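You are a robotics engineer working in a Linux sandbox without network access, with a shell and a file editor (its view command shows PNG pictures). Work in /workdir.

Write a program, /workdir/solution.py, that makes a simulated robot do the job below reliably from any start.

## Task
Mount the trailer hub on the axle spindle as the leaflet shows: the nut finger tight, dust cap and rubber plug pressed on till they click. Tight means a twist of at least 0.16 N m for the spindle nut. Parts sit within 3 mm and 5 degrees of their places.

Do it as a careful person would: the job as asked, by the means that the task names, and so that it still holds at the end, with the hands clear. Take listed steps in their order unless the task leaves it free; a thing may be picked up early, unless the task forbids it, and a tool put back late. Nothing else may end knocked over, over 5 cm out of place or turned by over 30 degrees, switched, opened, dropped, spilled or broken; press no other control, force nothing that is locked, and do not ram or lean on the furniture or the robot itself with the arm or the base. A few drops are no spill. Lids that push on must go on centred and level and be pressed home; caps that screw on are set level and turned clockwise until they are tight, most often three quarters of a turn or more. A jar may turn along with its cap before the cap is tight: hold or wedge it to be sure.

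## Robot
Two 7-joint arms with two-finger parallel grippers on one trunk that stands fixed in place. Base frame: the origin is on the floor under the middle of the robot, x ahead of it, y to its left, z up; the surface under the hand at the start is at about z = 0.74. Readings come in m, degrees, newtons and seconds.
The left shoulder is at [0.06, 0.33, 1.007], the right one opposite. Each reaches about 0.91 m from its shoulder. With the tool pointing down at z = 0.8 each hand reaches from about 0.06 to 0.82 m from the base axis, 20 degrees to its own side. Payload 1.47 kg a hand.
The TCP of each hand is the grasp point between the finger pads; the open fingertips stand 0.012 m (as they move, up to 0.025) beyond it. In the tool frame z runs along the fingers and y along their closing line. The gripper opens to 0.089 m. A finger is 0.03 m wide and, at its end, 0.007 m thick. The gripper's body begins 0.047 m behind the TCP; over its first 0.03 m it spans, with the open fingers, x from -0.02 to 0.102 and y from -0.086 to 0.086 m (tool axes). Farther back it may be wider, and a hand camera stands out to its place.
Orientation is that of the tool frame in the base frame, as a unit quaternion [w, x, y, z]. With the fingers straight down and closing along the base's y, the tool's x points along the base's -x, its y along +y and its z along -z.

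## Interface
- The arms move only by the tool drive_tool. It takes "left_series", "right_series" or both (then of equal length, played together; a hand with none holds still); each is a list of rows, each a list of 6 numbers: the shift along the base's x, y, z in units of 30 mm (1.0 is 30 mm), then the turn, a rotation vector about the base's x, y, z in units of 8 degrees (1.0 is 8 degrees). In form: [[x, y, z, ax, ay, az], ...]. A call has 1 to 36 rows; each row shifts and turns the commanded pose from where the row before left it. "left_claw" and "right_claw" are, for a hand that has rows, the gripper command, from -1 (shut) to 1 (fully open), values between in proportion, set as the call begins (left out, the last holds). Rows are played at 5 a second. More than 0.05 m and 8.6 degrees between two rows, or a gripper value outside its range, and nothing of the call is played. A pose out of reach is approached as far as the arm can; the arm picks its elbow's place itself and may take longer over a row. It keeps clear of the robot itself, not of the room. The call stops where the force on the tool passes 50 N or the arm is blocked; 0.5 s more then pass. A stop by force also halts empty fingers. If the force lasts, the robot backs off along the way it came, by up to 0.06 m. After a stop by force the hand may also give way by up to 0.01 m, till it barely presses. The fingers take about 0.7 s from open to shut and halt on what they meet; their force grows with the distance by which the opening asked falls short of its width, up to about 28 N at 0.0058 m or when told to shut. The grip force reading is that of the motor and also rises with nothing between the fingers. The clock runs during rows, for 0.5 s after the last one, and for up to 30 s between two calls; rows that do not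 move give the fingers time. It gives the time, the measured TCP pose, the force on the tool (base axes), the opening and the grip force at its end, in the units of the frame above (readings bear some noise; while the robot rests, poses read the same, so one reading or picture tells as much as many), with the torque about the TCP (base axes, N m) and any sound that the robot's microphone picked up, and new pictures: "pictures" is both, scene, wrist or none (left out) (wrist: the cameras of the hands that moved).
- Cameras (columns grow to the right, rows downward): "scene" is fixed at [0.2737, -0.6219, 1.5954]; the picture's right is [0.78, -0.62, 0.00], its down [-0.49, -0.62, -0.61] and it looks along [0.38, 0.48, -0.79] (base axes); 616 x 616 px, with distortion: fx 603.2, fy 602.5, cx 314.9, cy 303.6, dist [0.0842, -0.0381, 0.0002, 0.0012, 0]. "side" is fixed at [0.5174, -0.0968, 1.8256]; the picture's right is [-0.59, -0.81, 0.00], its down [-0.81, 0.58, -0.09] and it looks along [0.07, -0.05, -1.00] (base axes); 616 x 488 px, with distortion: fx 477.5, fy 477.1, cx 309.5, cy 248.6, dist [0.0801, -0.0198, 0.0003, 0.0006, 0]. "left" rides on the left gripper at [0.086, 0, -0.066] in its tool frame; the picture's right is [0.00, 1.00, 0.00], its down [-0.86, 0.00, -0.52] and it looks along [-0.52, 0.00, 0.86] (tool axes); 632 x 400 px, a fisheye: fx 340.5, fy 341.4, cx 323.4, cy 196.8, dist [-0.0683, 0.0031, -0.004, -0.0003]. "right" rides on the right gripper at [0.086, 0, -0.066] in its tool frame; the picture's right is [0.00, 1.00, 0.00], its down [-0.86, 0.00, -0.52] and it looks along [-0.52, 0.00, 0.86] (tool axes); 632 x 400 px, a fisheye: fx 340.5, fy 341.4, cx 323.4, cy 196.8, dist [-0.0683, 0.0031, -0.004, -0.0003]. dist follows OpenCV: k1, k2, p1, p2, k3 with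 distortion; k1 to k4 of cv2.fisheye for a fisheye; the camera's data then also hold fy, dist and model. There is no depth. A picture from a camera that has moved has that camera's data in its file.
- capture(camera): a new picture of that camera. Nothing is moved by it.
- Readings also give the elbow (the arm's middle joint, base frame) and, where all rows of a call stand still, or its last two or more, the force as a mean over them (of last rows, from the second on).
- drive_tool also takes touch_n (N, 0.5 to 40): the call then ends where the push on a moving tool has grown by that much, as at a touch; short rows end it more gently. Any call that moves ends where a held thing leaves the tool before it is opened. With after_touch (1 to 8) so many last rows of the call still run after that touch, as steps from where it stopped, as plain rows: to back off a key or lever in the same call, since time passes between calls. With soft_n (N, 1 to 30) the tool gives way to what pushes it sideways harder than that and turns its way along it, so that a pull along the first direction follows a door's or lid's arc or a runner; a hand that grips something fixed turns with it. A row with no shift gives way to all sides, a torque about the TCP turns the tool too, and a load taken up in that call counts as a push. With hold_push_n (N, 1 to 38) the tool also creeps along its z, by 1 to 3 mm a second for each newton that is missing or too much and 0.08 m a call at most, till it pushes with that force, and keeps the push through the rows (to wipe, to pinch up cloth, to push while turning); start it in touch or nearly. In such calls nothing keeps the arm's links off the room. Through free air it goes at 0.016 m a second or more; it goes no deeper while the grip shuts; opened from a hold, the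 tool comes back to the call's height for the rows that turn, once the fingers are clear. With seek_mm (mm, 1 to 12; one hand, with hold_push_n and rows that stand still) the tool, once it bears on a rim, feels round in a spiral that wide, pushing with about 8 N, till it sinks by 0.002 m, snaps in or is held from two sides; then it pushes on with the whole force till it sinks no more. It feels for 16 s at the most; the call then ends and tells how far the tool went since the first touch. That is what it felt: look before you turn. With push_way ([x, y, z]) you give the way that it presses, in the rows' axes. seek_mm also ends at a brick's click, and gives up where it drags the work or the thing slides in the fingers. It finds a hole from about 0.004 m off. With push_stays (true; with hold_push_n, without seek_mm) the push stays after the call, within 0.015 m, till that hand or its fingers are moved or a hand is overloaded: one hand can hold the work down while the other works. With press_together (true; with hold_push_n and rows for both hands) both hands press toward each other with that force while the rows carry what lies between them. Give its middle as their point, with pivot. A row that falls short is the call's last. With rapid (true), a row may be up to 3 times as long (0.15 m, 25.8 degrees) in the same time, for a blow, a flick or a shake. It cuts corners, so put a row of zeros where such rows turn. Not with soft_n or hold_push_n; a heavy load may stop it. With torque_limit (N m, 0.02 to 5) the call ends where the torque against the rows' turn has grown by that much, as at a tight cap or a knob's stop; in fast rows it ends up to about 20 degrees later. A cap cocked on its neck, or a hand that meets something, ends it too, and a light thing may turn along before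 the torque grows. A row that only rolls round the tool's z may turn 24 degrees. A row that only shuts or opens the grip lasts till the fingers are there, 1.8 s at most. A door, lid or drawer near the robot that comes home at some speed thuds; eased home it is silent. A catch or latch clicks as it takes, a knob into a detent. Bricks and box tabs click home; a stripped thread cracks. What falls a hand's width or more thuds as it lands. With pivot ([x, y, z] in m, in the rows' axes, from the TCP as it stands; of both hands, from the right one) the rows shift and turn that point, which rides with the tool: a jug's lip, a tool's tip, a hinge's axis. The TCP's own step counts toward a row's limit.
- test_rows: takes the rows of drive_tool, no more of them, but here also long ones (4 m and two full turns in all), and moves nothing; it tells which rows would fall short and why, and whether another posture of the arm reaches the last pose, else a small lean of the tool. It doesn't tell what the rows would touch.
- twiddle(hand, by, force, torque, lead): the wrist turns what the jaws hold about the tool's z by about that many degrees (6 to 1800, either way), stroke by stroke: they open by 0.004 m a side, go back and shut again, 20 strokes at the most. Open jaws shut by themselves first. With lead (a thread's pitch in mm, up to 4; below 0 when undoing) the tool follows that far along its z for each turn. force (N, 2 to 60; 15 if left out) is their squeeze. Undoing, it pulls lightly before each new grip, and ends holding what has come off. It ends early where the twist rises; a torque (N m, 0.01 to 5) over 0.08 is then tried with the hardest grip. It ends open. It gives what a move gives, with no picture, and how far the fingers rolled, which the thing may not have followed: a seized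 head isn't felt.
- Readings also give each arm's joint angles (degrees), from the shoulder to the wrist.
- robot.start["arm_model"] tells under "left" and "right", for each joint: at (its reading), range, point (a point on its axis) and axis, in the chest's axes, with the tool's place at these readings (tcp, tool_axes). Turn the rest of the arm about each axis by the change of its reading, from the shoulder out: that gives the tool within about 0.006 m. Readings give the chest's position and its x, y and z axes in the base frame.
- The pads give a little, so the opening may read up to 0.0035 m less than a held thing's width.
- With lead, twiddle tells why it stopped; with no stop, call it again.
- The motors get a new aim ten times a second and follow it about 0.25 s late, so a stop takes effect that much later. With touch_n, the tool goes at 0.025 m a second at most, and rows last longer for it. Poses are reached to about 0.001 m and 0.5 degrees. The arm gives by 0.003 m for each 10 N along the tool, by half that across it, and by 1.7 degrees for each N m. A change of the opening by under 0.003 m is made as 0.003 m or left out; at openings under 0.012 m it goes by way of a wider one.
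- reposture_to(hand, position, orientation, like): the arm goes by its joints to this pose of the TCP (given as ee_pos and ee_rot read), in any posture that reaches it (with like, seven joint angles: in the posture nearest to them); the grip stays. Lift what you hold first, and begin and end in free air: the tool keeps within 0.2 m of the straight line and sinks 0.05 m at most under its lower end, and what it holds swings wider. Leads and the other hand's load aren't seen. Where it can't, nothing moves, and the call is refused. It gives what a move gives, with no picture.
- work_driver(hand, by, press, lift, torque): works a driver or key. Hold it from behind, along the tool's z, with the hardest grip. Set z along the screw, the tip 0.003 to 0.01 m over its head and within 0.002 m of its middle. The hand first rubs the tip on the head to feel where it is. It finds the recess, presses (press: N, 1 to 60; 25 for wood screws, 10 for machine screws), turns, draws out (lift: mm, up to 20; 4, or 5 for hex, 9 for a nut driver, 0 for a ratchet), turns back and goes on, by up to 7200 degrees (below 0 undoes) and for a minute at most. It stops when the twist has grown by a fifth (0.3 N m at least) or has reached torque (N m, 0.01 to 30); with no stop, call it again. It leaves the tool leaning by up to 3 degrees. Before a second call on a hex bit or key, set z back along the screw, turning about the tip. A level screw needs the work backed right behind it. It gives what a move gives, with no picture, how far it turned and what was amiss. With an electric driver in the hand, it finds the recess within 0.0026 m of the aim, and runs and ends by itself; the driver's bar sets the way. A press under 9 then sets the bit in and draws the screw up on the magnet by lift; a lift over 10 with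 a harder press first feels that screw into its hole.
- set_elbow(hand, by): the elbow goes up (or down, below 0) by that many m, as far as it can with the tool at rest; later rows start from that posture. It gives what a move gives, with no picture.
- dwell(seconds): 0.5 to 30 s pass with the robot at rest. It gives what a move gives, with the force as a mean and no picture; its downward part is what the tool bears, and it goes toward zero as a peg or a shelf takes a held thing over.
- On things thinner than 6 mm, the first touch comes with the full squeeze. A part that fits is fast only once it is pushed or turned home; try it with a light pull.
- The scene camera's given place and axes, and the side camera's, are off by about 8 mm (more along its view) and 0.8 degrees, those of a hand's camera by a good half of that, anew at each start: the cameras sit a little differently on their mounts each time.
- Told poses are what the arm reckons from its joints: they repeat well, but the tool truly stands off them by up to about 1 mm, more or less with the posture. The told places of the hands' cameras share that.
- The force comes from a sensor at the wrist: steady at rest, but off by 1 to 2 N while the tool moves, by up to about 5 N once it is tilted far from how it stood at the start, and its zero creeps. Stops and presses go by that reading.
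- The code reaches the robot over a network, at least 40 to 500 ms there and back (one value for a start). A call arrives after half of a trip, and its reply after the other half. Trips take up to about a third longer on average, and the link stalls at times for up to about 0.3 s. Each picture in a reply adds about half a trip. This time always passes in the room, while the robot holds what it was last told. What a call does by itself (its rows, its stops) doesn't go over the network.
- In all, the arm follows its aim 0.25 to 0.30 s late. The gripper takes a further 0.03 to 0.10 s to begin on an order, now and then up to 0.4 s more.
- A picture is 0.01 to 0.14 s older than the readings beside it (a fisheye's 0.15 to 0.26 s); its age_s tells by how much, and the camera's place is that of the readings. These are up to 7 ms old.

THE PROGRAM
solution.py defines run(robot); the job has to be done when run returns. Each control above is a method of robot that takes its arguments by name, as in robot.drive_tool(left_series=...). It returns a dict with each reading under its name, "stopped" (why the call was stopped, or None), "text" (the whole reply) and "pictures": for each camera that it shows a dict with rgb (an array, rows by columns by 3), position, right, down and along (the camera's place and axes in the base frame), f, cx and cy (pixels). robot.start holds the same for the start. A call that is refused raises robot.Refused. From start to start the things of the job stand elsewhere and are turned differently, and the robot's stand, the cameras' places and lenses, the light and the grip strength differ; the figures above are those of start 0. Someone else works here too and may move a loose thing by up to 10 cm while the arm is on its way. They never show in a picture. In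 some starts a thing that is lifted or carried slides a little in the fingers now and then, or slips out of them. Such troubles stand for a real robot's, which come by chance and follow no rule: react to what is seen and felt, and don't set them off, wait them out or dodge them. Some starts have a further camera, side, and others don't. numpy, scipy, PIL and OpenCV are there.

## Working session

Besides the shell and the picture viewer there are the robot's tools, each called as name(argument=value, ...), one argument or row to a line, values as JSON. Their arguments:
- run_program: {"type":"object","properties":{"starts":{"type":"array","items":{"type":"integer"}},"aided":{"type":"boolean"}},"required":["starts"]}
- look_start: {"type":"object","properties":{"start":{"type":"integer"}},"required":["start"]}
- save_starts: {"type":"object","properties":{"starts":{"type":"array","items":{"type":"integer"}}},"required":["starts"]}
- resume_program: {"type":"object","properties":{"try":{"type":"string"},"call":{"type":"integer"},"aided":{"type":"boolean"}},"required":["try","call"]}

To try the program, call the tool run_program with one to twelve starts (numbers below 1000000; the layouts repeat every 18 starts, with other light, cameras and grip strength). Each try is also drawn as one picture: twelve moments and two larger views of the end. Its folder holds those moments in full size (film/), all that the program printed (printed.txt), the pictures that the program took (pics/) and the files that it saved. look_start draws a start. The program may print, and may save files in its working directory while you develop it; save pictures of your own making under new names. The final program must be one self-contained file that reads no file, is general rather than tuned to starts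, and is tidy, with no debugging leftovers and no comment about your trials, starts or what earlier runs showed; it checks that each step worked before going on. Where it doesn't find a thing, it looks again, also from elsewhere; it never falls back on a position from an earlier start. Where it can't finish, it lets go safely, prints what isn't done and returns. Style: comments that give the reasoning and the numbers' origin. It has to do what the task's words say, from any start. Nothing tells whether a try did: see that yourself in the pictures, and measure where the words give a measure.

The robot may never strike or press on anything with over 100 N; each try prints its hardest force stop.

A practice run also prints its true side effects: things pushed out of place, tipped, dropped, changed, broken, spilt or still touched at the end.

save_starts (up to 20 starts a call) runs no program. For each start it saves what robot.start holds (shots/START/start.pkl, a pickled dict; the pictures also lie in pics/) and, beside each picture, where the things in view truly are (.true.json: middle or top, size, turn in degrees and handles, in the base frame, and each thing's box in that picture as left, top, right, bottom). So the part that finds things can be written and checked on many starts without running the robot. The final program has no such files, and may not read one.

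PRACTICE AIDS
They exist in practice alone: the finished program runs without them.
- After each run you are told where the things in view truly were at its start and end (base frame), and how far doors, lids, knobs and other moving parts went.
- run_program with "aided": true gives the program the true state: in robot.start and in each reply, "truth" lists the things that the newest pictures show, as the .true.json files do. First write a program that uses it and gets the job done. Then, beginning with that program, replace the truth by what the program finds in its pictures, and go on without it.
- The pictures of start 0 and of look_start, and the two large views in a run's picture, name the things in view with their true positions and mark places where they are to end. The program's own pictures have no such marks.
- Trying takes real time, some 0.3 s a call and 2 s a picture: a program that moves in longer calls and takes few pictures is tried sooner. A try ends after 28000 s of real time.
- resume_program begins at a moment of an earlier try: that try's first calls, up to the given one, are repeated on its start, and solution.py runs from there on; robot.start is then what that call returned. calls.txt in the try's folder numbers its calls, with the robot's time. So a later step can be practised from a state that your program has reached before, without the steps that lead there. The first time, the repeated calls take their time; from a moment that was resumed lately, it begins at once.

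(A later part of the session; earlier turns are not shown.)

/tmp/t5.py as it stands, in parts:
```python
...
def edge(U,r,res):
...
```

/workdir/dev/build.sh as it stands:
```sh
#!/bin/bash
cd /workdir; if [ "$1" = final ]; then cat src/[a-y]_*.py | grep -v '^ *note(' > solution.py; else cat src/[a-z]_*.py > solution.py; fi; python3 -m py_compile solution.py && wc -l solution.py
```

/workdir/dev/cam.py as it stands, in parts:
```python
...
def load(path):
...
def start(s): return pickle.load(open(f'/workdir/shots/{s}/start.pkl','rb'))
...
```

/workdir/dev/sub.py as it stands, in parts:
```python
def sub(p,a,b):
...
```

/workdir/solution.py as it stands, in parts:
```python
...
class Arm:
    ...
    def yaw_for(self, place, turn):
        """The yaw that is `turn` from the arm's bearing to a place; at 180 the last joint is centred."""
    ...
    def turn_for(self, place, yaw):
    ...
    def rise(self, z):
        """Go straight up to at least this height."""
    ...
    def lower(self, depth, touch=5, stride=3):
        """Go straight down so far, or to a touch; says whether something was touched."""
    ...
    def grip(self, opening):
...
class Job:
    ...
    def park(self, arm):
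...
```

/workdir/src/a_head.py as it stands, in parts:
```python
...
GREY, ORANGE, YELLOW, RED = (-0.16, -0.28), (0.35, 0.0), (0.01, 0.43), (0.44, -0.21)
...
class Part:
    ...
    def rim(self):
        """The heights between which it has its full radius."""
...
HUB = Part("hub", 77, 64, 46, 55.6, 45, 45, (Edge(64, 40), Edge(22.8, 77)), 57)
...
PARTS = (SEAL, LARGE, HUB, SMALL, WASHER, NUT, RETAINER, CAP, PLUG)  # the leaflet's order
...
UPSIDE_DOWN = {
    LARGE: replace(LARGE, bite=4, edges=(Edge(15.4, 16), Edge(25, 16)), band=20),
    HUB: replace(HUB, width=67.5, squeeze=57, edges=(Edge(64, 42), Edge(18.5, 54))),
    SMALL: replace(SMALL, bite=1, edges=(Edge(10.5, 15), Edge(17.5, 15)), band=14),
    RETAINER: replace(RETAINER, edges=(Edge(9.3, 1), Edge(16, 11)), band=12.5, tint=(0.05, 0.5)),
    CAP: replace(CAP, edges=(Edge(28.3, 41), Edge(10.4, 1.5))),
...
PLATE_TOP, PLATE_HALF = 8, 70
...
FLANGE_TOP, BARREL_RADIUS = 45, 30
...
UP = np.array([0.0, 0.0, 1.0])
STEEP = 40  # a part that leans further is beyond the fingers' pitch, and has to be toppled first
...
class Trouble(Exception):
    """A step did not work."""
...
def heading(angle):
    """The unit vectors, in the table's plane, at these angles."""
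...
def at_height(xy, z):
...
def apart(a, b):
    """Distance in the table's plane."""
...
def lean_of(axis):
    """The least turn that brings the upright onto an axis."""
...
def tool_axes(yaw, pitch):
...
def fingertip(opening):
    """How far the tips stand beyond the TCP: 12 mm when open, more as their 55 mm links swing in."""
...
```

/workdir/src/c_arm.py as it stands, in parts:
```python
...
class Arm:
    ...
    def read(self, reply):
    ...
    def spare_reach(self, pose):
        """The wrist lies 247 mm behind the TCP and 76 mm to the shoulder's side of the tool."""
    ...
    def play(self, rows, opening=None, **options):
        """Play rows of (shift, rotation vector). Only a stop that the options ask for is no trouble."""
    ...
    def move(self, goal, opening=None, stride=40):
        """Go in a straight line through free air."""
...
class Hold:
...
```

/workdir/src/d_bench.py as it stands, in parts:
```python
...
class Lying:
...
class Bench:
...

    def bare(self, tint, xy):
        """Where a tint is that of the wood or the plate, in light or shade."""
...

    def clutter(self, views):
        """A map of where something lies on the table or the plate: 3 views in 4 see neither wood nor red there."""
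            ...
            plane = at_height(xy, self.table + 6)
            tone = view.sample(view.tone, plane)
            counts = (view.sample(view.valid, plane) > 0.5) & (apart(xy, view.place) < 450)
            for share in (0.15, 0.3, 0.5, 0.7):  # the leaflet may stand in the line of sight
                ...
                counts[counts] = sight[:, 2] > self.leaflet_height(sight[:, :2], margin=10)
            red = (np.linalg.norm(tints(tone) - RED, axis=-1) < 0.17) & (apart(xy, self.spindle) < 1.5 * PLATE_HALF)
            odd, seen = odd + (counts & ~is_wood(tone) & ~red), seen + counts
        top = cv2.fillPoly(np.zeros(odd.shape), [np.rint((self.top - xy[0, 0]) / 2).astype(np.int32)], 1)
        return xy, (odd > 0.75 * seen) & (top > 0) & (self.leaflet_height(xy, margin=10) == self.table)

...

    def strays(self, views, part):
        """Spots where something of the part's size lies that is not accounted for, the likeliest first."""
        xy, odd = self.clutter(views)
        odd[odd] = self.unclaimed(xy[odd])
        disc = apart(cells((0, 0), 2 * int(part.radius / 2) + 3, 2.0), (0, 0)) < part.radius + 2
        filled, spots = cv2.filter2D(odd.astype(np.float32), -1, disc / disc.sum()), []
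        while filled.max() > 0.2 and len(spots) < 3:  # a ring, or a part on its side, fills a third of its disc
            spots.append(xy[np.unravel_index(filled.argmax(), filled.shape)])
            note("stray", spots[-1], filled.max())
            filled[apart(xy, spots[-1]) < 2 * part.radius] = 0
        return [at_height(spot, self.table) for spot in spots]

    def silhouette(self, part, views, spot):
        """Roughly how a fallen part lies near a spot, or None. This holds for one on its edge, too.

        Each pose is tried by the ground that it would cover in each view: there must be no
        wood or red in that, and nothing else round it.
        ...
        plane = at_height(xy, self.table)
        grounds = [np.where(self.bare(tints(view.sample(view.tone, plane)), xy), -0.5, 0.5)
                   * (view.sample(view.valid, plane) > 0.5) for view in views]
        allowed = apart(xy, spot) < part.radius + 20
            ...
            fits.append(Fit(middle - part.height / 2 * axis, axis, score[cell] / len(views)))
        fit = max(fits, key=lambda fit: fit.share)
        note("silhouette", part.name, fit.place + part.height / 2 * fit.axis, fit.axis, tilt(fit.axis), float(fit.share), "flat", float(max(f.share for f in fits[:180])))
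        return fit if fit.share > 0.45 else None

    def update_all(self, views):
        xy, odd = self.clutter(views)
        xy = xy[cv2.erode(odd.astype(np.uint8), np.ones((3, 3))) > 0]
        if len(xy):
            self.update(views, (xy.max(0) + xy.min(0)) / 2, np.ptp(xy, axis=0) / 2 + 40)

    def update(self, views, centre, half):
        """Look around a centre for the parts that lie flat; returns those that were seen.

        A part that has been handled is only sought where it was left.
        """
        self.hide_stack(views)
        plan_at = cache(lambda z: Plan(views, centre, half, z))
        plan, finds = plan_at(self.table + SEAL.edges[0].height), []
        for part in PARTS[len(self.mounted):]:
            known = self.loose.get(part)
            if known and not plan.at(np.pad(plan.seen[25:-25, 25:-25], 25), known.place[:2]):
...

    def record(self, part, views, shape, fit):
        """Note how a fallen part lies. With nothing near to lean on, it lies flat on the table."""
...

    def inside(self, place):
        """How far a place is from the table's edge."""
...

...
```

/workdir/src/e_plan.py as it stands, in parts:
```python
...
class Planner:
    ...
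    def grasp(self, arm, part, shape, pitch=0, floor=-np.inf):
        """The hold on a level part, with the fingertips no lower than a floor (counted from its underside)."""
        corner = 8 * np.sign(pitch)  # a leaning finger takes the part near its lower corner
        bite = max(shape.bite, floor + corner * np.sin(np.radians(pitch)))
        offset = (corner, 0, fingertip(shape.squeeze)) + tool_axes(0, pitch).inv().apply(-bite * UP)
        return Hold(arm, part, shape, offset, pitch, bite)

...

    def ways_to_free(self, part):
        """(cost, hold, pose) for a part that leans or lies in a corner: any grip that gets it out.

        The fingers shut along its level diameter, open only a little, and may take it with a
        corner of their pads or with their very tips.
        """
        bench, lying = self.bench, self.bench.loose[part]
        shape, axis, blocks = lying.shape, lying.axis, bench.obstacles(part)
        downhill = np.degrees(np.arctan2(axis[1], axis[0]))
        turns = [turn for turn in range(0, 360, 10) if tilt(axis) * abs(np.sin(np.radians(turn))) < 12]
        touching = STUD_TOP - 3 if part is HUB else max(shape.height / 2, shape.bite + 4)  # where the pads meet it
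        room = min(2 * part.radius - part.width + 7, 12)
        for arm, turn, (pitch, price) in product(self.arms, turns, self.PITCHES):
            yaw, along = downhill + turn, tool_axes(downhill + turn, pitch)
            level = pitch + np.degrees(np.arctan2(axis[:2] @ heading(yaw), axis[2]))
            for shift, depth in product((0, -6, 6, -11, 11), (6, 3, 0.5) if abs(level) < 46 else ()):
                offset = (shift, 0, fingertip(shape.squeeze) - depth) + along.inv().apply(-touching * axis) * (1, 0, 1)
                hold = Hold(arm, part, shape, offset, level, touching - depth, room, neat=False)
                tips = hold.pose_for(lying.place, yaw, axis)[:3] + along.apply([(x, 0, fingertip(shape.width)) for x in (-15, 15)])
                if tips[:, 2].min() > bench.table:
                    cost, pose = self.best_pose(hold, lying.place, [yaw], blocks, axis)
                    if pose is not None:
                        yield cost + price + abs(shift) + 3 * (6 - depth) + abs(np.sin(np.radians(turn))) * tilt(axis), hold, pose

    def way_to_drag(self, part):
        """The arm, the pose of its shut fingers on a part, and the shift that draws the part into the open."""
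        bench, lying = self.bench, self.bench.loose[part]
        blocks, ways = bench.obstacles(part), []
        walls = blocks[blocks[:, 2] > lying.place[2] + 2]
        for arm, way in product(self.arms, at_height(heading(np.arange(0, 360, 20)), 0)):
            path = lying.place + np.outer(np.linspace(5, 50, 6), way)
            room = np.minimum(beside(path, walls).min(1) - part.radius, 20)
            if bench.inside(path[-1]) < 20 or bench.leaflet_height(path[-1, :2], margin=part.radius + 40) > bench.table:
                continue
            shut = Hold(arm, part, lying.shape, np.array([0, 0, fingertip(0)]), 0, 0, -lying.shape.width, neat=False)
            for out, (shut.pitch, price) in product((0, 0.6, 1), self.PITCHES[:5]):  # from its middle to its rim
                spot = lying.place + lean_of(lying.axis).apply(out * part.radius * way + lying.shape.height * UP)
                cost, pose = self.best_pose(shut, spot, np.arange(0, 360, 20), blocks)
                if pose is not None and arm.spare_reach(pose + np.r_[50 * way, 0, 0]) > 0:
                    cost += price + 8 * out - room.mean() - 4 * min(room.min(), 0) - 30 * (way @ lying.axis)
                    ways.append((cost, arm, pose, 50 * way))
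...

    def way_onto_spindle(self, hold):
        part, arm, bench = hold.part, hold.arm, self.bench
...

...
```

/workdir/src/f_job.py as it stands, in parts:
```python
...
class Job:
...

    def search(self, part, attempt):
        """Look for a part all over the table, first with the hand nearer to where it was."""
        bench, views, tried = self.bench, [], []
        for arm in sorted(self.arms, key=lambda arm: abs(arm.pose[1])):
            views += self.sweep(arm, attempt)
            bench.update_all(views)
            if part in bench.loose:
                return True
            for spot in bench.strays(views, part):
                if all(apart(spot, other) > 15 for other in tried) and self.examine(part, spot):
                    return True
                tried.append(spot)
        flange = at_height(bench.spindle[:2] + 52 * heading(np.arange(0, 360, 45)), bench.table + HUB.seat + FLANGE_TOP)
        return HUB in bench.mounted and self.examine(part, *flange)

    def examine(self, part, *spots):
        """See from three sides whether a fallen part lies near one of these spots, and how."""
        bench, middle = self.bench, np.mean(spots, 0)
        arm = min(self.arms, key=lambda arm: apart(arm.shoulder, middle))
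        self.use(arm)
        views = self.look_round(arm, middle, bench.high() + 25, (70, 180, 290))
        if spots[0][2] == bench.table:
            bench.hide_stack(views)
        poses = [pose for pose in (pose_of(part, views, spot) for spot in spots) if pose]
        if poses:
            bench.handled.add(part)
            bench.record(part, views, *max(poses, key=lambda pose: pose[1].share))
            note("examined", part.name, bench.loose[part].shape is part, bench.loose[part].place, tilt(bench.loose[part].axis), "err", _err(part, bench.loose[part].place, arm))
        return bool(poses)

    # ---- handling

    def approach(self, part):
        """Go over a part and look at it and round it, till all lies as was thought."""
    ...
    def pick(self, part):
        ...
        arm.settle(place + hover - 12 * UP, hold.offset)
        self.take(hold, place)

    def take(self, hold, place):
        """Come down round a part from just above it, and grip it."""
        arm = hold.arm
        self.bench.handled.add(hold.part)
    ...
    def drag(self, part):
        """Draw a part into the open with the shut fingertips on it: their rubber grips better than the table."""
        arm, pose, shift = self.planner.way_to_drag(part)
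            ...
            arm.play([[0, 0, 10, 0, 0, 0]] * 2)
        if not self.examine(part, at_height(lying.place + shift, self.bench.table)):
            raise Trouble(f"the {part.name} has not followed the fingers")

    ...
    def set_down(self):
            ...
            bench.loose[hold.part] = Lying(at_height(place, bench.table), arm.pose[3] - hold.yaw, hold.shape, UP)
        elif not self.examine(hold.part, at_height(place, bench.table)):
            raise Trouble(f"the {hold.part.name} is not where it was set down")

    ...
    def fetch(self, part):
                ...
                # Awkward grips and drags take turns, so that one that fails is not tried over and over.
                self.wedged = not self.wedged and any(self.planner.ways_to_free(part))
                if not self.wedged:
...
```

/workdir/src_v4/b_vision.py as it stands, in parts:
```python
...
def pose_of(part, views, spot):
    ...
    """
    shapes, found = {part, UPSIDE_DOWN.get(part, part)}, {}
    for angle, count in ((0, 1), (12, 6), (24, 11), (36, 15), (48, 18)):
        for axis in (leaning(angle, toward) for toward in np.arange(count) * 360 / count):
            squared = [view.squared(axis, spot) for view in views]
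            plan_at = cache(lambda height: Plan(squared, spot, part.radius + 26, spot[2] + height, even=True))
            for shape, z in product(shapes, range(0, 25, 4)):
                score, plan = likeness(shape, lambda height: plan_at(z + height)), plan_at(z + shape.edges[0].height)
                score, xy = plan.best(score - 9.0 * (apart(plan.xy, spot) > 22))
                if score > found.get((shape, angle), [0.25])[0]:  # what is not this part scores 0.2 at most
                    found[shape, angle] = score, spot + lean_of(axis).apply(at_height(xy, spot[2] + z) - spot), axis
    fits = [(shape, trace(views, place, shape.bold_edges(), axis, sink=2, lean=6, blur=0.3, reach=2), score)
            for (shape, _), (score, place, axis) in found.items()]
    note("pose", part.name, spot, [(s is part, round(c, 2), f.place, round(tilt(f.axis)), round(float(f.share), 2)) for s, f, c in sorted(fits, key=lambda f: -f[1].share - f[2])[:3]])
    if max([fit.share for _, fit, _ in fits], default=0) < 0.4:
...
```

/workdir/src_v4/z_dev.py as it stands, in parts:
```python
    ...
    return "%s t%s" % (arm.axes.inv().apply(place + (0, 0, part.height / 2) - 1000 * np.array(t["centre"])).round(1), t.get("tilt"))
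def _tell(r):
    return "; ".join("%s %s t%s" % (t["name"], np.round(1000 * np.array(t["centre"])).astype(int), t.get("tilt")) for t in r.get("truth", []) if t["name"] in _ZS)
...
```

View /workdir/v/a.png

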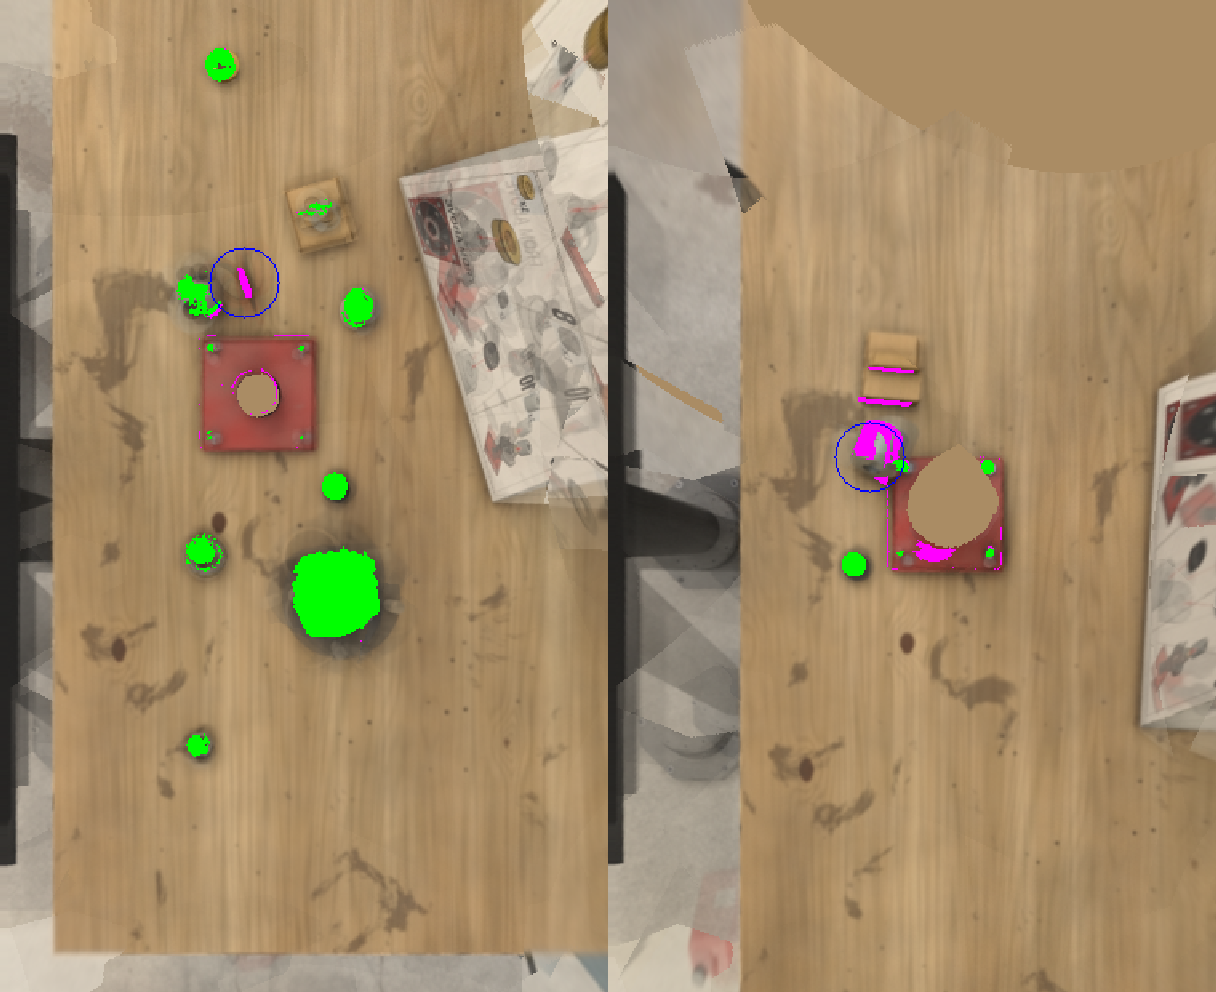

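```bash
cd /workdir && python3 - <<'E'
import sys; sys.path.insert(0,'dev')
from sub import sub
def between(f,a,b,new):
    s=open('src/'+f).read(); i=s.index(a); j=s.index(b,i); open('src/'+f,'w').write(s[:i]+new+s[j:])
f='d_bench.py'
sub(f,'''            tone = view.sample(view.tone, plane)
''','')
sub(f,'''            red = (np.linalg.norm(tints(tone) - RED, axis=-1) < 0.17) & (apart(xy, self.spindle) < 1.5 * PLATE_HALF)
            odd, seen = odd + (counts & ~is_wood(tone) & ~red), seen + counts
''','''            odd, seen = odd + (counts & ~self.bare(view, plane)), seen + counts
''')
between(f,"    def bare(","    def clutter(",'''    def bare(self, view, points):
        """Where a view shows the wood or the plate, in light or shade."""
        tint = tints(view.sample(view.tone, points))
        red = (np.linalg.norm(tint - RED, axis=-1) < 0.17) & (apart(points, self.spindle) < 1.5 * PLATE_HALF)
        return red | (np.linalg.norm(tint, axis=-1) < 0.17)

''')
sub(f,'''[np.where(self.bare(tints(view.sample(view.tone, plane)), xy), -0.5, 0.5)
                   * (view.sample(view.valid, plane) > 0.5) for view in views]''','''[(0.5 - self.bare(view, plane)) * (view.sample(view.valid, plane) > 0.5) for view in views]''')
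between(f,"    def strays(","    def silhouette(",'''    def strays(self, views, part):
        """Spots where something lies that is not accounted for, with the share of the part's disc that it fills."""
        xy, odd = self.clutter(views)
        odd = cv2.morphologyEx(odd.astype(np.uint8), cv2.MORPH_OPEN, np.ones((2, 2))) > 0  # the plate's outline
        odd[odd] = self.unclaimed(xy[odd])
        disc = apart(cells((0, 0), 2 * int(part.radius / 2) + 3, 2.0), (0, 0)) < part.radius + 2
        filled = cv2.filter2D(odd.astype(np.float32), -1, disc / disc.sum())
        while filled.max() > 0.015:  # half of what a thin ring on its edge fills
            # Of the discs that it fills about as well, the middle one is centred on it.
            peak = xy[np.unravel_index(filled.argmax(), filled.shape)]
            near = apart(xy, peak) < 2 * part.radius
            note("stray", peak, filled.max())
            yield at_height(xy[near & (filled > 0.9 * filled.max())].mean(0), self.table), filled.max()
            filled[near] = 0

''')
sub(f,'''        fit = max(fits, key=lambda fit: fit.share)
        note("silhouette", part.name, fit.place + part.height / 2 * fit.axis, fit.axis, tilt(fit.axis), float(fit.share), "flat", float(max(f.share for f in fits[:180])))
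        return fit if fit.share > 0.45 else None
''','''        fit = max(fits, key=lambda fit: fit.share)
        note("silhouette", part.name, fit.place + part.height / 2 * fit.axis, fit.axis, tilt(fit.axis), float(fit.share), "flat", float(max(f.share for f in fits[:180])))
        return fit

    def locate(self, part, views, spot):
        """Find how a fallen part lies on the table or the plate near a spot; says whether it is there."""
        self.hide_stack(views)
        rough = self.silhouette(part, views, spot)
        there = rough.share > 0.42  # a part scores 0.45 to 0.9, stains and shadows under 0.4
        pose = pose_of(part, views, at_height(rough.place + part.height / 2 * rough.axis, self.table) if there else spot)
        if there and tilt(rough.axis) > STEEP and (pose is None or pose[1].share < 0.6):
            pose = part, rough
        return self.record(part, views, pose)

    def locate_on_hub(self, part, views):
        """The same on the flange of the mounted hub."""
        spots = at_height(self.spindle[:2] + 52 * heading(np.arange(0, 360, 45)), self.table + HUB.seat + FLANGE_TOP)
        poses = filter(None, (pose_of(part, views, spot) for spot in spots))
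        return self.record(part, views, max(poses, key=lambda pose: pose[1].share, default=None))
''')
sub(f,'''"""Roughly how a fallen part lies near a spot, or None. This holds for one on its edge, too.''','''"""Roughly how a fallen part lies near a spot, even if it stands on its edge.''')
between(f,"    def record(","    def inside(",'''    def record(self, part, views, pose):
        """Note how a fallen part lies, if it was found. With nothing near to lean on, it does not lean."""
        if pose:
            shape, fit = pose
            gap = beside(fit.place[None], self.obstacles(part)).min() - part.radius
            flat = tilt(fit.axis) < 6 and fit.place[2] < self.table + 2.5 or gap > 3 and tilt(fit.axis) < 20
            place, axis = (at_height(fit.place, self.table), UP) if flat else (fit.place, fit.axis)
            self.loose[part] = Lying(place, yaw_of(part, [view.squared(axis, place) for view in views], place), shape, axis)
            self.handled.add(part)
        return bool(pose)

''')
f='b_vision.py'
between(f,"    shapes, found = {part, UPSIDE","    fits = [(shape, trace(",'''    shapes, found = {part, UPSIDE_DOWN.get(part, part)}, {}
    for angle, count in ((0, 1), (12, 6), (24, 11), (36, 15), (48, 18)):
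        for axis in (leaning(angle, toward) for toward in np.arange(count) * 360 / count):
            # Where its underside would be if its middle were over the spot and its lower edge on the ground.
            base = at_height(spot - part.height / 2 * axis, spot[2] + min(part.radius, BARREL_RADIUS) * np.hypot(*axis[:2]))
            squared = [view.squared(axis, base) for view in views]
            plan_at = cache(lambda height: Plan(squared, base, part.radius + 26, base[2] + height, even=True))
            for shape, z in product(shapes, range(0, 21, 4)):
                score, plan = likeness(shape, lambda height: plan_at(z + height)), plan_at(z + shape.edges[0].height)
                score, xy = plan.best(score - 9.0 * (apart(plan.xy, base) > 22))
                if score > found.get((shape, angle), [0.25])[0]:  # what is not this part scores 0.2 at most
                    found[shape, angle] = score, base + lean_of(axis).apply(at_height(xy, base[2] + z) - base), axis
''')
f='f_job.py'
between(f,"    def search(","    # ---- handling",'''    def search(self, part, attempt):
        """Look for a part all over the table, first with the hand nearer to where it was.

        One hand's views leave some doubt behind tall things, so faint traces count only with both.
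        """
        bench, views, tried = self.bench, [], []
        for arm, least in zip(sorted(self.arms, key=lambda arm: abs(arm.pose[1])), (0.2, 0)):
            views += self.sweep(arm, attempt)
            bench.update_all(views)
            if part in bench.loose:
                return True
            for spot, filled in bench.strays(views, part):
                if filled < least or len(tried) == (2 if least else 6):
                    break
                if all(apart(spot, other) > 15 for other in tried):
                    tried.append(spot)
                    if self.examine(part, spot):
                        return True
        return HUB in bench.mounted and bench.locate_on_hub(part, self.views_of(bench.spindle))

    def views_of(self, place):
        """Views from three sides by the nearer hand."""
        arm = min(self.arms, key=lambda arm: apart(arm.shoulder, place))
        self.use(arm)
        return self.look_round(arm, place, self.bench.high() + 25, (70, 180, 290))

    def examine(self, part, place):
        """Look closely for a fallen part near a place; says whether it is there."""
        found = self.bench.locate(part, self.views_of(place), at_height(place, self.bench.table))
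        note("examined", part.name, self.bench.loose[part].shape is part, self.bench.loose[part].point((0, 0), part.height / 2), tilt(self.bench.loose[part].axis), "true", _true(part)) if found else 0
        return found

''')
sub(f,'''        if not self.examine(part, at_height(lying.place + shift, self.bench.table)):
            raise Trouble(f"the {part.name} has not followed the fingers")''','''        if not (self.examine(part, lying.point((0, 0), part.height / 2) + shift / 2) or self.search(part, 0)):
            raise Trouble(f"the {part.name} is not to be seen any more")''')
sub(f,'''elif not self.examine(hold.part, at_height(place, bench.table)):''','''elif not self.examine(hold.part, place):''')
sub(f,'''        """Draw a part into the open with the shut fingertips on it: their rubber grips better than the table."""''',
'''        """Draw a part into the open, or topple it, with the shut fingertips: their rubber grips better than the table."""''')
sub(f,'''        self.take(hold, place)

    def take(''','''        self.take(hold, place)
        if part is HUB:  # snatched up by the springy arm, its 17 N would slide in the fingers
            arm.play([[0, 0, 1.5, 0, 0, 0]] * 10)

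    def take(''')
sub(f,'''                self.wedged = not self.wedged and any(self.planner.ways_to_free(part))''',
'''                # The hub is too heavy to drag.
                self.wedged = (not self.wedged or part is HUB) and any(self.planner.ways_to_free(part))''')
f='z_dev.py'
sub(f,'''def _tell(r):''','''def _true(part):
    t = _TR.get(list(_ZS)[[p.name for p in PARTS].index(part.name)])
    return t and "%s t%s" % (1000 * np.array(t["centre"]), t["tilt"])
def _tell(r):''')
f='e_plan.py'
sub(f,'''        corner = 8 * np.sign(pitch)  # a leaning finger takes the part near its lower corner
''','''        corner = 8 * np.sign(pitch)  # a leaning finger takes the part near its lower corner
        floor = FLANGE_TOP if part is HUB else floor
''')
between(f,"    def ways_to_free(","    def way_onto_spindle(",'''    def ways_to_free(self, part):
        """(cost, hold, pose) for a part that leans or lies in a corner: any grip that gets it out.

        The fingers shut along its level diameter, open only a little, and may take it with a
        corner of their pads or with their very tips.
        """
        bench, lying = self.bench, self.bench.loose[part]
        shape, axis, blocks = lying.shape, lying.axis, bench.obstacles(part)
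        downhill = np.degrees(np.arctan2(axis[1], axis[0]))
        turns = [turn for turn in range(0, 360, 10) if tilt(axis) * abs(np.sin(np.radians(turn))) < 12]
        touching = 59 if part is HUB else max(shape.height / 2, shape.bite + 4)  # where the pads meet it
        room = min(2 * part.radius - part.width + 7, 12)
        for arm, turn, (pitch, price) in product(self.arms, turns * int(tilt(axis) < STEEP), self.PITCHES):
            yaw, along = downhill + turn, tool_axes(downhill + turn, pitch)
            level = pitch + np.degrees(np.arctan2(axis[:2] @ heading(yaw), axis[2]))
            for shift, depth in product((0, -6, 6, -11, 11), (12, 6, 3, 0.5) if abs(level) < 46 else ()):
                offset = (shift, 0, fingertip(shape.squeeze) - depth) + along.inv().apply(-touching * axis) * (1, 0, 1)
                hold = Hold(arm, part, shape, offset, level, touching - depth, room, neat=False)
                corners = list(product((-15, 15), (-shape.width / 2, shape.width / 2), [fingertip(shape.width)]))
                tips = hold.pose_for(lying.place, yaw, axis)[:3] + along.apply(corners)
                if min((tips - lying.place) @ axis) > FLANGE_TOP if part is HUB else tips[:, 2].min() > bench.table:
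                    cost, pose = self.best_pose(hold, lying.place, [yaw], blocks, axis)
                    if pose is not None:
                        yield cost + price + abs(shift) + 20 / (depth + 1) + abs(np.sin(np.radians(turn))) * tilt(axis), hold, pose

    def pulls(self, lying):
        """(cost, spot, way) to drag a part by. One that leans is best drawn downhill, off what it leans on."""
        shape, axis = lying.shape, lying.axis
        if tilt(axis) < STEEP:
            for way, out in product(heading(np.arange(0, 360, 20)), (0, 0.6, 1)):  # from its middle to its rim
                yield 8 * out - 30 * way @ axis[:2], lying.point(out * shape.radius * way, shape.height), way
        else:  # by the top of its rim, at the end that leads; the hub is only ever righted
            downhill = axis[:2] / np.hypot(*axis[:2])
            for sign, height in ((-1, shape.rim()[0] + 4), (1, shape.rim()[1] - 4))[:1 if shape.name == HUB.name else 2]:
                for turn in (-30, 0, 30):
                    way = sign * heading(np.degrees(np.arctan2(*downhill[::-1])) + turn)
                    yield abs(turn) / 4, lying.point(-shape.radius * downhill, height), way

    def way_to_drag(self, part):
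        """The arm, the pose of its shut fingers on a part, and the shift that gets the part into the open."""
        bench, lying = self.bench, self.bench.loose[part]
        blocks, ways = bench.obstacles(part), []
        walls = blocks[blocks[:, 2] > min(lying.place[2], bench.table + 12) + 2]
        for price, spot, way in self.pulls(lying):
            path = lying.point((0, 0), part.height / 2)[:2] + np.outer(np.linspace(5, 50, 6), way)
            room = np.minimum(beside(path, walls).min(1) - part.radius, 20)
            price -= room.mean() + 4 * min(room.min(), 0)
            price += 200 * (bench.inside(path[-1]) < 20 or bench.leaflet_height(path[-1], part.radius + 40) > bench.table)
            for arm, (pitch, lean) in product(self.arms, self.PITCHES[:5]):
                shut = Hold(arm, part, lying.shape, np.array([0, 0, fingertip(0)]), pitch, 0, -lying.shape.width, neat=False)
                cost, pose = self.best_pose(shut, spot, np.arange(0, 360, 20), blocks)
                if pose is not None and arm.spare_reach(pose + np.r_[50 * way, 0, 0, 0]) > 0:
                    ways.append((cost + price + lean, arm, pose, at_height(50 * way, 0)))
        if not ways:
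            raise Trouble(f"no hand can get at the {part.name}")
        return min(ways, key=lambda way: way[0])[1:]

''')
E
grep -n "stride" src/*.py
```

```text
src/c_arm.py:83:    def move(self, goal, opening=None, stride=40):
src/c_arm.py:88:            count = int(max(np.linalg.norm(gap[:3]) / stride, np.hypot(*gap[3:]) / 7.5)) + 1
src/c_arm.py:127:            self.move(self.within_reach(np.r_[self.pose[:2], z, self.pose[3:]]), stride=25)
src/c_arm.py:129:    def lower(self, depth, touch=5, stride=3):
src/c_arm.py:131:        count = min(int(max(depth, 0) / stride) + 1, 36)
src/f_job.py:110:        if not arm.lower(11, touch=4, stride=1):
src/f_job.py:224:            self.hold.arm.move(pose, stride=25)
src/f_job.py:235:        arm.move(hold.over(pose, bench.low()), stride=25)
src/f_job.py:259:        giver.move(hold.over(giver.pose, self.bench.high()), stride=25)
src/f_job.py:260:        giver.move(self.station(giver, 450, 230, meeting[2], 180, 0), stride=25)
src/f_job.py:419:        arm.move(hold.over(pose, self.bench.high()), stride=25)
src/f_job.py:472:            self.hold.arm.lower(self.hold.place()[2] - self.bench.table + 10, stride=10)
```

```bash
cd /workdir && cat >> dev/sub.py <<'E'
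def between(f,a,b,new):
    f='/workdir/src/'+f; s=open(f).read(); i=s.index(a); j=s.index(b,i); open(f,'w').write(s[:i]+new+s[j:])
E
python3 - <<'E'
import sys; sys.path.insert(0,'dev')
from sub import *
between('c_arm.py',"    def move(","            axes = [self.axes]",'''    def move(self, goal, opening=None, gently=False):
        """Go in a straight line through free air. Gently is half as fast, with a soft start and stop."""
        goal = np.array(goal, float)
        for _ in range(6):
            gap = goal - self.pose
            needed = (int(max(np.linalg.norm(gap[:3]) / 40, np.hypot(*gap[3:]) / 7.5)) + 1) * (1 + gently)
            count = min(needed, 34)  # a call has 36 rows at the most
            shares = np.linspace(0, 1, count + 1)
            path = self.pose + np.outer(np.sin(shares * np.pi / 2) ** 2 if gently else shares, gap * count / needed)
''')
E
sed -i 's/stride=25/gently=True/' src/c_arm.py src/f_job.py dev/exp_drop.py; grep -n "np.r_\[pose\[:2\], lying.top" src/f_job.py; dev/build.sh; python3 dev/tposes.py 2>&1 | cut -c1-200
```

```text
215:        arm.move(np.r_[pose[:2], lying.top() + 35, pose[3:]])
1672 solution.py
021_start135_105 grease seal true None got None [] []
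021_start135_535 nut true None got None [] []
021_start143_191 hub true 0 got (0, array([-0.3, -0.8,  1.6])) [(True, 0.64, 0, 0.85), (False, 0.46, 1, 0.62), (False, 0.26, 9, 0.38)] []
021_start143_323 hub true 180 got (180, array([0.1, 0.9, 0.1])) [(False, 0.71, 0, 0.91)] []
022_start131_131 nut retainer true None got (179, '-') [(False, 0.66, 1, 0.75), (False, 0.58, 7, 0.66), (False, 0.48, 12, 0.62)] []
023_start131_123 large bearing true 180 got (180, array([0.2, 0.4, 0.5])) [(False, 0.75, 0, 0.9), (False, 0.58, 0, 0.89), (True, 0.39, 1, 0.86)] []
023_start131_166 large bearing true 0 got (1, array([-0.4,  0.3,  0.4])) [(True, 0.76, 1, 0.82), (True, 0.6, 1, 0.82), (True, 0.44, 2, 0.81)] []
023_start131_208 hub true 180 got (180, array([-0.6, -1. ,  0.8])) [(False, 0.74, 0, 0.97)] []
023_start131_272 rubber plug true 180 got (176, array([ 0.4, -0.3,  1.2])) [(False, 0.51, 4, 0.88), (True, 0.45, 3, 0.89), (False, 0.47, 8, 0.83)] 0.49
023_start142_132 small bearing true 180 got (180, array([ 0.2, -0.1,  1.2])) [(False, 0.83, 0, 0.94), (False, 0.69, 0, 0.94), (False, 0.45, 1, 0.94)] []
023_start142_174 small bearing true 0 got (0, array([-1.5,  1.7,  1.3])) [(True, 0.71, 0, 0.81), (True, 0.55, 1, 0.81), (True, 0.28, 2, 0.83)] []
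```

run_program(
  starts=[143,144],
  aided=true,
)

```text
start 143: the program ran to its end; ended at 904 s after 379 calls; force stops 0; side effects: none; picture: runs/026_start143/film.png
truly, at the start (base frame, m): grease seal middle [0.474, -0.237, 0.744], turned 61.0 degrees; large bearing middle [0.588, 0.096, 0.748], turned -29.0 degrees; trailer hub middle [0.504, -0.055, 0.778], turned 24.0 degrees; small bearing middle [0.443, -0.507, 0.747], turned -94.0 degrees; thrust washer middle [0.609, -0.322, 0.762], turned -82.0 degrees; nut retainer middle [0.57, -0.455, 0.745], turned 131.0 degrees; spindle nut middle [0.48, 0.084, 0.747], turned -105.0 degrees; dust cap middle [0.513, -0.657, 0.76], turned -83.0 degrees; grease plug middle [0.645, -0.061, 0.746], turned -164.0 degrees; washer rest middle [0.609, -0.322, 0.75], turned -82.0 degrees
truly, at the end (base frame, m): grease seal middle [0.61, -0.18, 0.789], turned 72.0 degrees; large bearing middle [0.61, -0.18, 0.802], turned -54.0 degrees; trailer hub middle [0.61, -0.179, 0.824], turned 13.0 degrees; small bearing middle [0.61, -0.18, 0.855], turned -55.0 degrees; thrust washer middle [0.611, -0.18, 0.864], turned -84.0 degrees; nut retainer middle [0.611, -0.18, 0.878], turned 155.0 degrees; spindle nut middle [0.61, -0.18, 0.874], turned -138.0 degrees; dust cap middle [0.61, -0.179, 0.877], turned -22.0 degrees; grease plug middle [0.61, -0.179, 0.901], turned 176.0 degrees; washer rest middle [0.609, -0.322, 0.75], turned -82.0 degrees
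All parts are mounted.
379 calls; ['64 TROUBLE the fingers met something on their way down to the grease seal']

start 144: the program ran to its end; ended at 787 s after 365 calls; force stops 0; side effects: none; picture: runs/026_start144/film.png
truly, at the start (base frame, m): grease seal middle [0.552, -0.434, 0.744], turned -68.0 degrees; large bearing middle [0.412, -0.046, 0.748], turned -76.0 degrees; trailer hub middle [0.699, 0.032, 0.778], turned -153.0 degrees; small bearing middle [0.724, -0.15, 0.747], turned -45.0 degrees; thrust washer middle [0.66, -0.295, 0.762], turned -99.0 degrees; nut retainer middle [0.427, -0.189, 0.745], turned 73.0 degrees; spindle nut middle [0.689, 0.216, 0.747], turned -44.0 degrees; dust cap middle [0.509, -0.186, 0.76], turned 91.0 degrees; grease plug middle [0.538, 0.057, 0.746], turned -69.0 degrees
truly, at the end (base frame, m): grease seal middle [0.61, -0.08, 0.789], turned -39.0 degrees; large bearing middle [0.61, -0.08, 0.802], turned -93.0 degrees; trailer hub middle [0.61, -0.08, 0.824], turned -75.0 degrees; small bearing middle [0.61, -0.08, 0.855], turned -34.0 degrees; thrust washer middle [0.611, -0.08, 0.864], turned -156.0 degrees; nut retainer middle [0.611, -0.079, 0.877], turned 73.0 degrees; spindle nut middle [0.61, -0.08, 0.873], turned 143.0 degrees; dust cap middle [0.61, -0.08, 0.877], turned 111.0 degrees; grease plug middle [0.61, -0.08, 0.901], turned -87.0 degrees
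All parts are mounted.
365 calls; []
```

```bash
cd /workdir && python3 dev/hubs.py 026; grep -B6 -A8 TROUBLE runs/026_start143/log.txt | cut -c1-220; grep -B4 -A6 "109 TROUBLE" runs/025_start146/log.txt | cut -c1-220;  sed -n '/choose rubber plug/,$p' runs/025_start148/log.txt | cut -c1-200 | head -40
```

```text
026_start143 r 0 56.0/28(0,30,t0) 55.1/28(1,43,t0) 55.1/28(0,43,t0) 55.1/28(1,43,t0) 55.1/28(1,43,t1) 55.1/28(0,43,t1)
026_start144 l -10 56.2/27(-9,32,t0) 55.8/28(-8,32,t1) 55.8/28(-9,32,t0) 55.8/28(-8,32,t0) 55.8/28(-9,31,t0) 55.8/28(-8,33,t1)
36 seen dust cap True [ 512.5 -657.5  739.5] 0.63
36 seen large bearing True [589.5  95.5 739.5] 0.60
52 spindle right [ 609.75 -181.25  739.5 ] [ 609.69 -181.15  739.84] [-0.16  0.6   0.36] [0.13 0.08 0.05] 0.77
52 mount right [np.float64(3.884), np.float64(4.607), np.float64(3.196), np.float64(0.27), np.float64(0.411), np.float64(0.004)]
52 choose grease seal right [ 474.5  -237.5   762.82 -170.      0.  ] True [ 0.    0.   23.32] 0
57 traced [ 473.  -238.   739.5] [ 472.97 -237.49  739.71] 0.68 err [13.  70.8  0.4] t0
64 TROUBLE the fingers met something on their way down to the grease seal
81 stray [ 449. -169.] 0.5050215
87 silhouette grease seal [ 447.76 -171.15  743.5 ] [0. 0. 1.] 0.00 0.83 flat 0.83
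87 pose grease seal [ 447.76 -171.15  739.5 ] [(True, 0.71, array([ 447.75, -170.94,  740.91]), 1, 0.89), (True, 0.55, array([ 447.79, -170.93,  741.02]), 1, 0.9), (True, 0.43, array([ 446.72, -172.15,  747.22]), 19, 0.4
87 examined grease seal True [ 447.75 -170.94  743.5 ] 0.00 true [ 448. -170.  744.] t0
87 choose grease seal right [ 447.75 -170.94  762.82 -160.      0.  ] True [ 0.    0.   23.32] 0
91 traced [ 447.25 -171.44  739.5 ] [ 447.47 -171.    740.64] 0.97 err [-0.8  0.8 -0.6] t0
98 gripped 45.50 2.40 [-0.36 -0.   24.  ]
99 orange 0.23
92 lowered [-0.23 -0.58 79.46] [-0.3  0.1  0.2]
98 inspect grease seal [ 0.52 -0.1   0.78] 1.77 0.68 0.49604097 err [-0.8 -0.4 -1.7] t0
98 choose large bearing left [639.5  433.5  764.22 190.     0.  ] True [ 0.    0.   24.32] 0
103 traced [640.  434.  739.9] [639.31 433.18 739.84] 0.53 err [-30.6  48.2   0.6] t0
109 TROUBLE the fingers met something on their way down to the large bearing
126 stray [ 727. -237.] 0.556391
126 stray [661. 483.] 0.52030075
126 stray [ 431. -117.] 0.43609023
133 pose large bearing [ 727.  -237.   739.9] []
140 pose large bearing [661.  483.  739.9] [(True, 0.72, array([662.76, 486.08, 739.47]), 2, 0.79), (True, 0.66, array([662.61, 486.13, 739.48]), 1, 0.8), (True, 0.54, array([662.58, 486.18, 739.5 ]), 1, 0.79)]
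140 examined large bearing True [662.76 486.08 739.9 ] 0.00 err [-0.4  0.7  0.1] t0
348 choose rubber plug left [508.  237.  766.7 170.    0. ] True [ 0.    0.   27.27] 0
354 traced [508.5  236.5  739.42] [507.71 236.15 738.42] 0.98 err [-0.3 -0.1  1.1] t0
360 gripped 31.30 11.00 [-0.45 -0.   27.17]
365 held rubber plug 31.60 11.60 [ 0.34 -0.23 -0.  ] 0.62 err [-0.8 -0.   1. ] t0
369 settled [  0.35   0.08 162.48]
370 lowered [  0.25  -0.62 155.58] [0.8 0.  0.8]
376 inspect rubber plug [ 0.82 -0.68  0.24] 0.24 0.98 0.72952414 err [-0.6  0.5  1.2] t0
   387 [play<press] heard: snap
387 press [ -0.59   0.39 191.76] [-1.4  1.  16.3]
396 inspect rubber plug [ 1.08 -0.97 -0.97] 0.36 0.99 0.7575845 err [ 0.5 -0.1  1.4] t0
396 TROUBLE the rubber plug does not sit in its place
412 stray [593.  19.] 0.55421686
418 pose rubber plug [593.    19.   739.42] []
435 stray [593.  19.] 0.55421686
441 pose rubber plug [661.75 -29.25 830.42] []
441 pose rubber plug [646.52   7.52 830.42] []
441 pose rubber plug [609.75  22.75 830.42] [(True, 0.27, array([607.69,  14.63, 847.55]), 32, 0.3), (False, 0.26, array([608.18,  16.81, 845.44]), 28, 0.29), (True, 0.27, array([603.68,  21.04, 846.1
441 pose rubber plug [572.98   7.52 830.42] []
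441 pose rubber plug [557.75 -29.25 830.42] []
441 pose rubber plug [572.98 -66.02 830.42] []
441 pose rubber plug [609.75 -81.25 830.42] []
441 pose rubber plug [646.52 -66.02 830.42] []
445 inspect rubber plug [ 0.7  -1.16 -1.03] 0.26 0.96 0.79590666 err [-1.2 -0.4  0.7] t0
469 inspect rubber plug [ 0.75 -1.07 -1.12] 0.11 0.97 0.8001689 err [1.3 0.5 0.8] t0
476 gripped 31.60 10.50 [-0.23 -0.   28.48]
   477 [play<move] heard: pop
478 held rubber plug 31.60 10.70 [ 0.35 -0.93  0.  ] 0.62 err [ 0.9 -0.7  0.3] t1
482 settled [  0.44   0.35 161.68]
483 lowered [  0.49  -0.73 155.18] [-0.3 -0.5  0.6]
489 inspect rubber plug [ 0.34 -1.03  0.01] 0.45 0.96 0.80939054 err [-1.5 -0.1  0.7] t0
   500 [play<press] heard: snap
500 press [ -1.24   0.2  192.46] [-3.4 -2.2 16.8]
509 inspect rubber plug [ 0.81 -0.63 -0.29] 0.65 0.96 0.80199003 err [-0.8 -0.2 -0. ] t1
END grease seal [609 -30 789] t0; large bearing [610 -30 802] t0; trailer hub [609 -30 824] t0; small bearing [610 -30 855] t0; thrust washer [610 -30 864] t0; nut retainer [610 -31 878] t0; spindle n
```

```bash
cd /workdir && cat > /tmp/a.py <<'E'
import pickle,glob,re,sys,numpy as np
np.set_printoptions(precision=1,suppress=True)
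for d in sorted(glob.glob('/workdir/runs/02[0156]_start*')):
    try: log=open(d+'/log.txt').read(); calls=pickle.load(open(d+'/calls.pkl','rb'))
    except Exception: continue
    last=None
    for l in log.split('\n'):
        m=re.match(r'(\d+) choose (.*?) (left|right) (.*)',l)
        if m: last=m
        if last and ' gripped ' in l and last.group(2)=='hub':
            n=int(l.split()[0]); h=last.group(3)
            c=[c[4] for c in calls if n-1<=c[0]<n+4 and c[1]=='drive_tool']
            print(d[-12:],h[0],[r[h+'_contact_force'][2] for r in c],[round(1000*r[h+'_grip_width'],1) for r in c],[r[h+'_grasp_force'] for r in c],[round(1000*r[h+'_ee_pos'][2]) for r in c])
E
python3 /tmp/a.py
```

```text
021_start131 l [0.3, 1.0, -15.7, -16.2, -15.6] [74.1, 56.1, 56.1, 56.1, 56.1] [0.0, 27.7, 27.9, 27.9, 27.4] [814, 814, 870, 870, 979]
021_start135 l [-0.1, 1.8, -16.6, -16.5, -16.5] [73.9, 56.0, 56.0, 56.0, 56.0] [0.0, 27.7, 28.1, 28.2, 27.6] [813, 813, 868, 868, 977]
021_start142 r [0.0, 1.1, -16.5, -16.5, -16.3] [74.0, 55.6, 55.6, 55.6, 55.6] [0.1, 27.7, 27.7, 27.8, 27.6] [814, 814, 870, 869, 978]
021_start143 r [0.3, 1.1, -16.6, -16.2, -15.9] [73.9, 56.0, 55.7, 55.7, 55.7] [0.0, 27.7, 28.2, 27.6, 27.9] [813, 814, 870, 869, 978]
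021_start143 r [0.3, 0.4, 1.3, 0.7] [73.7, 55.7, 44.4, 67.6] [0.1, 28.1, 0.0, 0.2] [813, 813, 873, 873]
021_start143 r [0.6, 0.9, -15.8, -15.7, -15.8] [73.7, 56.0, 55.1, 55.1, 55.1] [0.0, 28.2, 27.7, 27.7, 28.4] [813, 813, 869, 870, 977]
021_start143 r [0.6, 1.3, -15.6, -15.7, -15.6] [73.9, 56.0, 55.1, 54.5, 54.5] [0.1, 27.8, 27.3, 25.8, 25.9] [813, 813, 869, 869, 977]
025_start144 l [-0.2, 0.7, -16.2, -16.3, -16.4] [73.7, 56.2, 53.8, 53.8, 53.8] [0.0, 28.3, 25.6, 25.5, 25.2] [814, 813, 867, 871, 870]
025_start144 r [-0.1, 0.2, -0.5, -0.2] [67.5, 56.2, 44.5, 67.5] [0.0, 27.8, 0.1, 0.1] [826, 826, 904, 904]
025_start145 l [-0.6, 1.0, -17.2, -16.8, -16.9] [74.0, 56.0, 56.0, 56.0, 56.0] [0.1, 28.5, 27.8, 27.8, 27.7] [813, 813, 869, 869, 977]
025_start146 r [0.9, 1.0, -15.7, -15.5, -15.4] [73.6, 54.8, 54.0, 54.0, 54.0] [0.0, 27.9, 26.1, 26.3, 26.7] [813, 814, 870, 869, 979]
025_start147 l [-0.6, -0.7, -16.3, -16.8, -16.3] [74.0, 56.0, 56.0, 56.0, 56.0] [0.1, 27.8, 27.8, 28.0, 27.9] [813, 814, 869, 869, 978]
025_start148 l [0.1, 0.4, -16.0, -16.1, -15.8] [73.5, 56.1, 56.1, 56.1, 56.1] [0.0, 27.9, 27.6, 28.4, 27.8] [813, 814, 869, 870, 978]
025_start149 l [-0.2, -0.4, -16.6, -16.6, -16.3] [73.5, 56.0, 56.0, 56.0, 56.0] [0.0, 27.9, 27.9, 28.0, 28.0] [812, 813, 870, 868, 978]
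026_start143 r [-0.1, 0.1, -15.8, -16.0, -15.8] [73.9, 56.0, 55.1, 55.1, 55.1] [0.1, 27.8, 28.0, 28.1, 28.1] [808, 808, 822, 865, 864]
026_start144 l [-0.1, 0.3, -16.9, -16.7, -16.5] [73.7, 56.2, 55.8, 55.8, 55.8] [0.0, 27.2, 27.5, 28.4, 27.9] [811, 811, 820, 874, 867]
```

```bash
cd /workdir && cat > dev/exp_hub.py <<'E'

def _exp(robot):
    job = Job(robot); arm = job.arms[0]
    def hub():
        t = [t for t in robot.capture(camera=arm.name)["truth"] if t["name"] == "trailer hub"][0]
        return 1000 * np.array(t["centre"]), t
    job.park(job.arms[1])
    c = 1000 * np.array([t for t in robot.start["truth"] if t["name"] == "trailer hub"][0]["centre"])
    arm.move([c[0], c[1], 930, arm.yaw_for(c, 180), 0])
    views = job.look_round(arm, c, 930, (90, 180))
    y0 = yaw_of(HUB, views, at_height(c, 739.8)) + 45
    for bite, squeeze, dyaw, dx in ((45, 45, 0, 0), (45, 0, 0, 0), (45, 45, 90, 0), (45, 45, 9, 0), (45, 45, -9, 0), (45, 45, 0, 7), (53, 45, 0, 0), (59, 45, 0, 0), (45, 45, 0, 0)):
        c, t = hub()
        yaw = arm.yaw_for(c, 90 + (arm.turn_for(c, y0) - 90) % 90) + dyaw
        xy = c[:2] + dx * heading(yaw)
        arm.move([*xy, 880, yaw, 0], 74)
        arm.move([*xy, 739.8 + bite + fingertip(45), yaw, 0], gently=True)
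        arm.grip(squeeze); out = []
        for k in range(8):
            c, t = hub(); out.append("%.0f/%.1f/%.0f" % (arm.pose[2] - c[2], arm.opening, -arm.force[2]))
            try: arm.play([[0, 0, 1.5, 0, 0, 0]] * 2)
            except Lost: out.append("LOST"); break
        try:
            arm.play([[0, 0, 0, 0, 0, 0]] * 20); c, t = hub(); out.append("| %.0f" % (arm.pose[2] - c[2]))
            arm.lower(c[2] - 778 + 6, touch=14)
        except Lost: out.append("LOST")
        note(bite, squeeze, dyaw, dx, t.get("turn"), *out)
        arm.grip(74); arm.rise(880)
E
dev/build.sh; cat dev/exp_hub.py >> solution.py
```

```text
1672 solution.py
```

run_program(
  starts=[143],
  aided=true,
)

```text
start 143: the program ran to its end; ended at 320 s after 231 calls; force stops 0; side effects: none; picture: runs/027_start143/film.png
truly, at the start (base frame, m): grease seal middle [0.474, -0.237, 0.744], turned 61.0 degrees; large bearing middle [0.588, 0.096, 0.748], turned -29.0 degrees; trailer hub middle [0.504, -0.055, 0.778], turned 24.0 degrees; small bearing middle [0.443, -0.507, 0.747], turned -94.0 degrees; thrust washer middle [0.609, -0.322, 0.762], turned -82.0 degrees; nut retainer middle [0.57, -0.455, 0.745], turned 131.0 degrees; spindle nut middle [0.48, 0.084, 0.747], turned -105.0 degrees; dust cap middle [0.513, -0.657, 0.76], turned -83.0 degrees; grease plug middle [0.645, -0.061, 0.746], turned -164.0 degrees; washer rest middle [0.609, -0.322, 0.75], turned -82.0 degrees
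truly, at the end (base frame, m): grease seal middle [0.474, -0.237, 0.744], turned 61.0 degrees; large bearing middle [0.588, 0.096, 0.748], turned -29.0 degrees; trailer hub middle [0.512, -0.052, 0.778], turned 47.0 degrees; small bearing middle [0.443, -0.507, 0.747], turned -94.0 degrees; thrust washer middle [0.609, -0.322, 0.762], turned -82.0 degrees; nut retainer middle [0.57, -0.455, 0.745], turned 131.0 degrees; spindle nut middle [0.48, 0.084, 0.747], turned -105.0 degrees; dust cap middle [0.513, -0.657, 0.76], turned -83.0 degrees; grease plug middle [0.645, -0.061, 0.746], turned -164.0 degrees; leaflet middle [0.803, -0.126, 0.873], turned -90.0 degrees; washer rest middle [0.609, -0.322, 0.75], turned -82.0 degrees
231 calls; []
```

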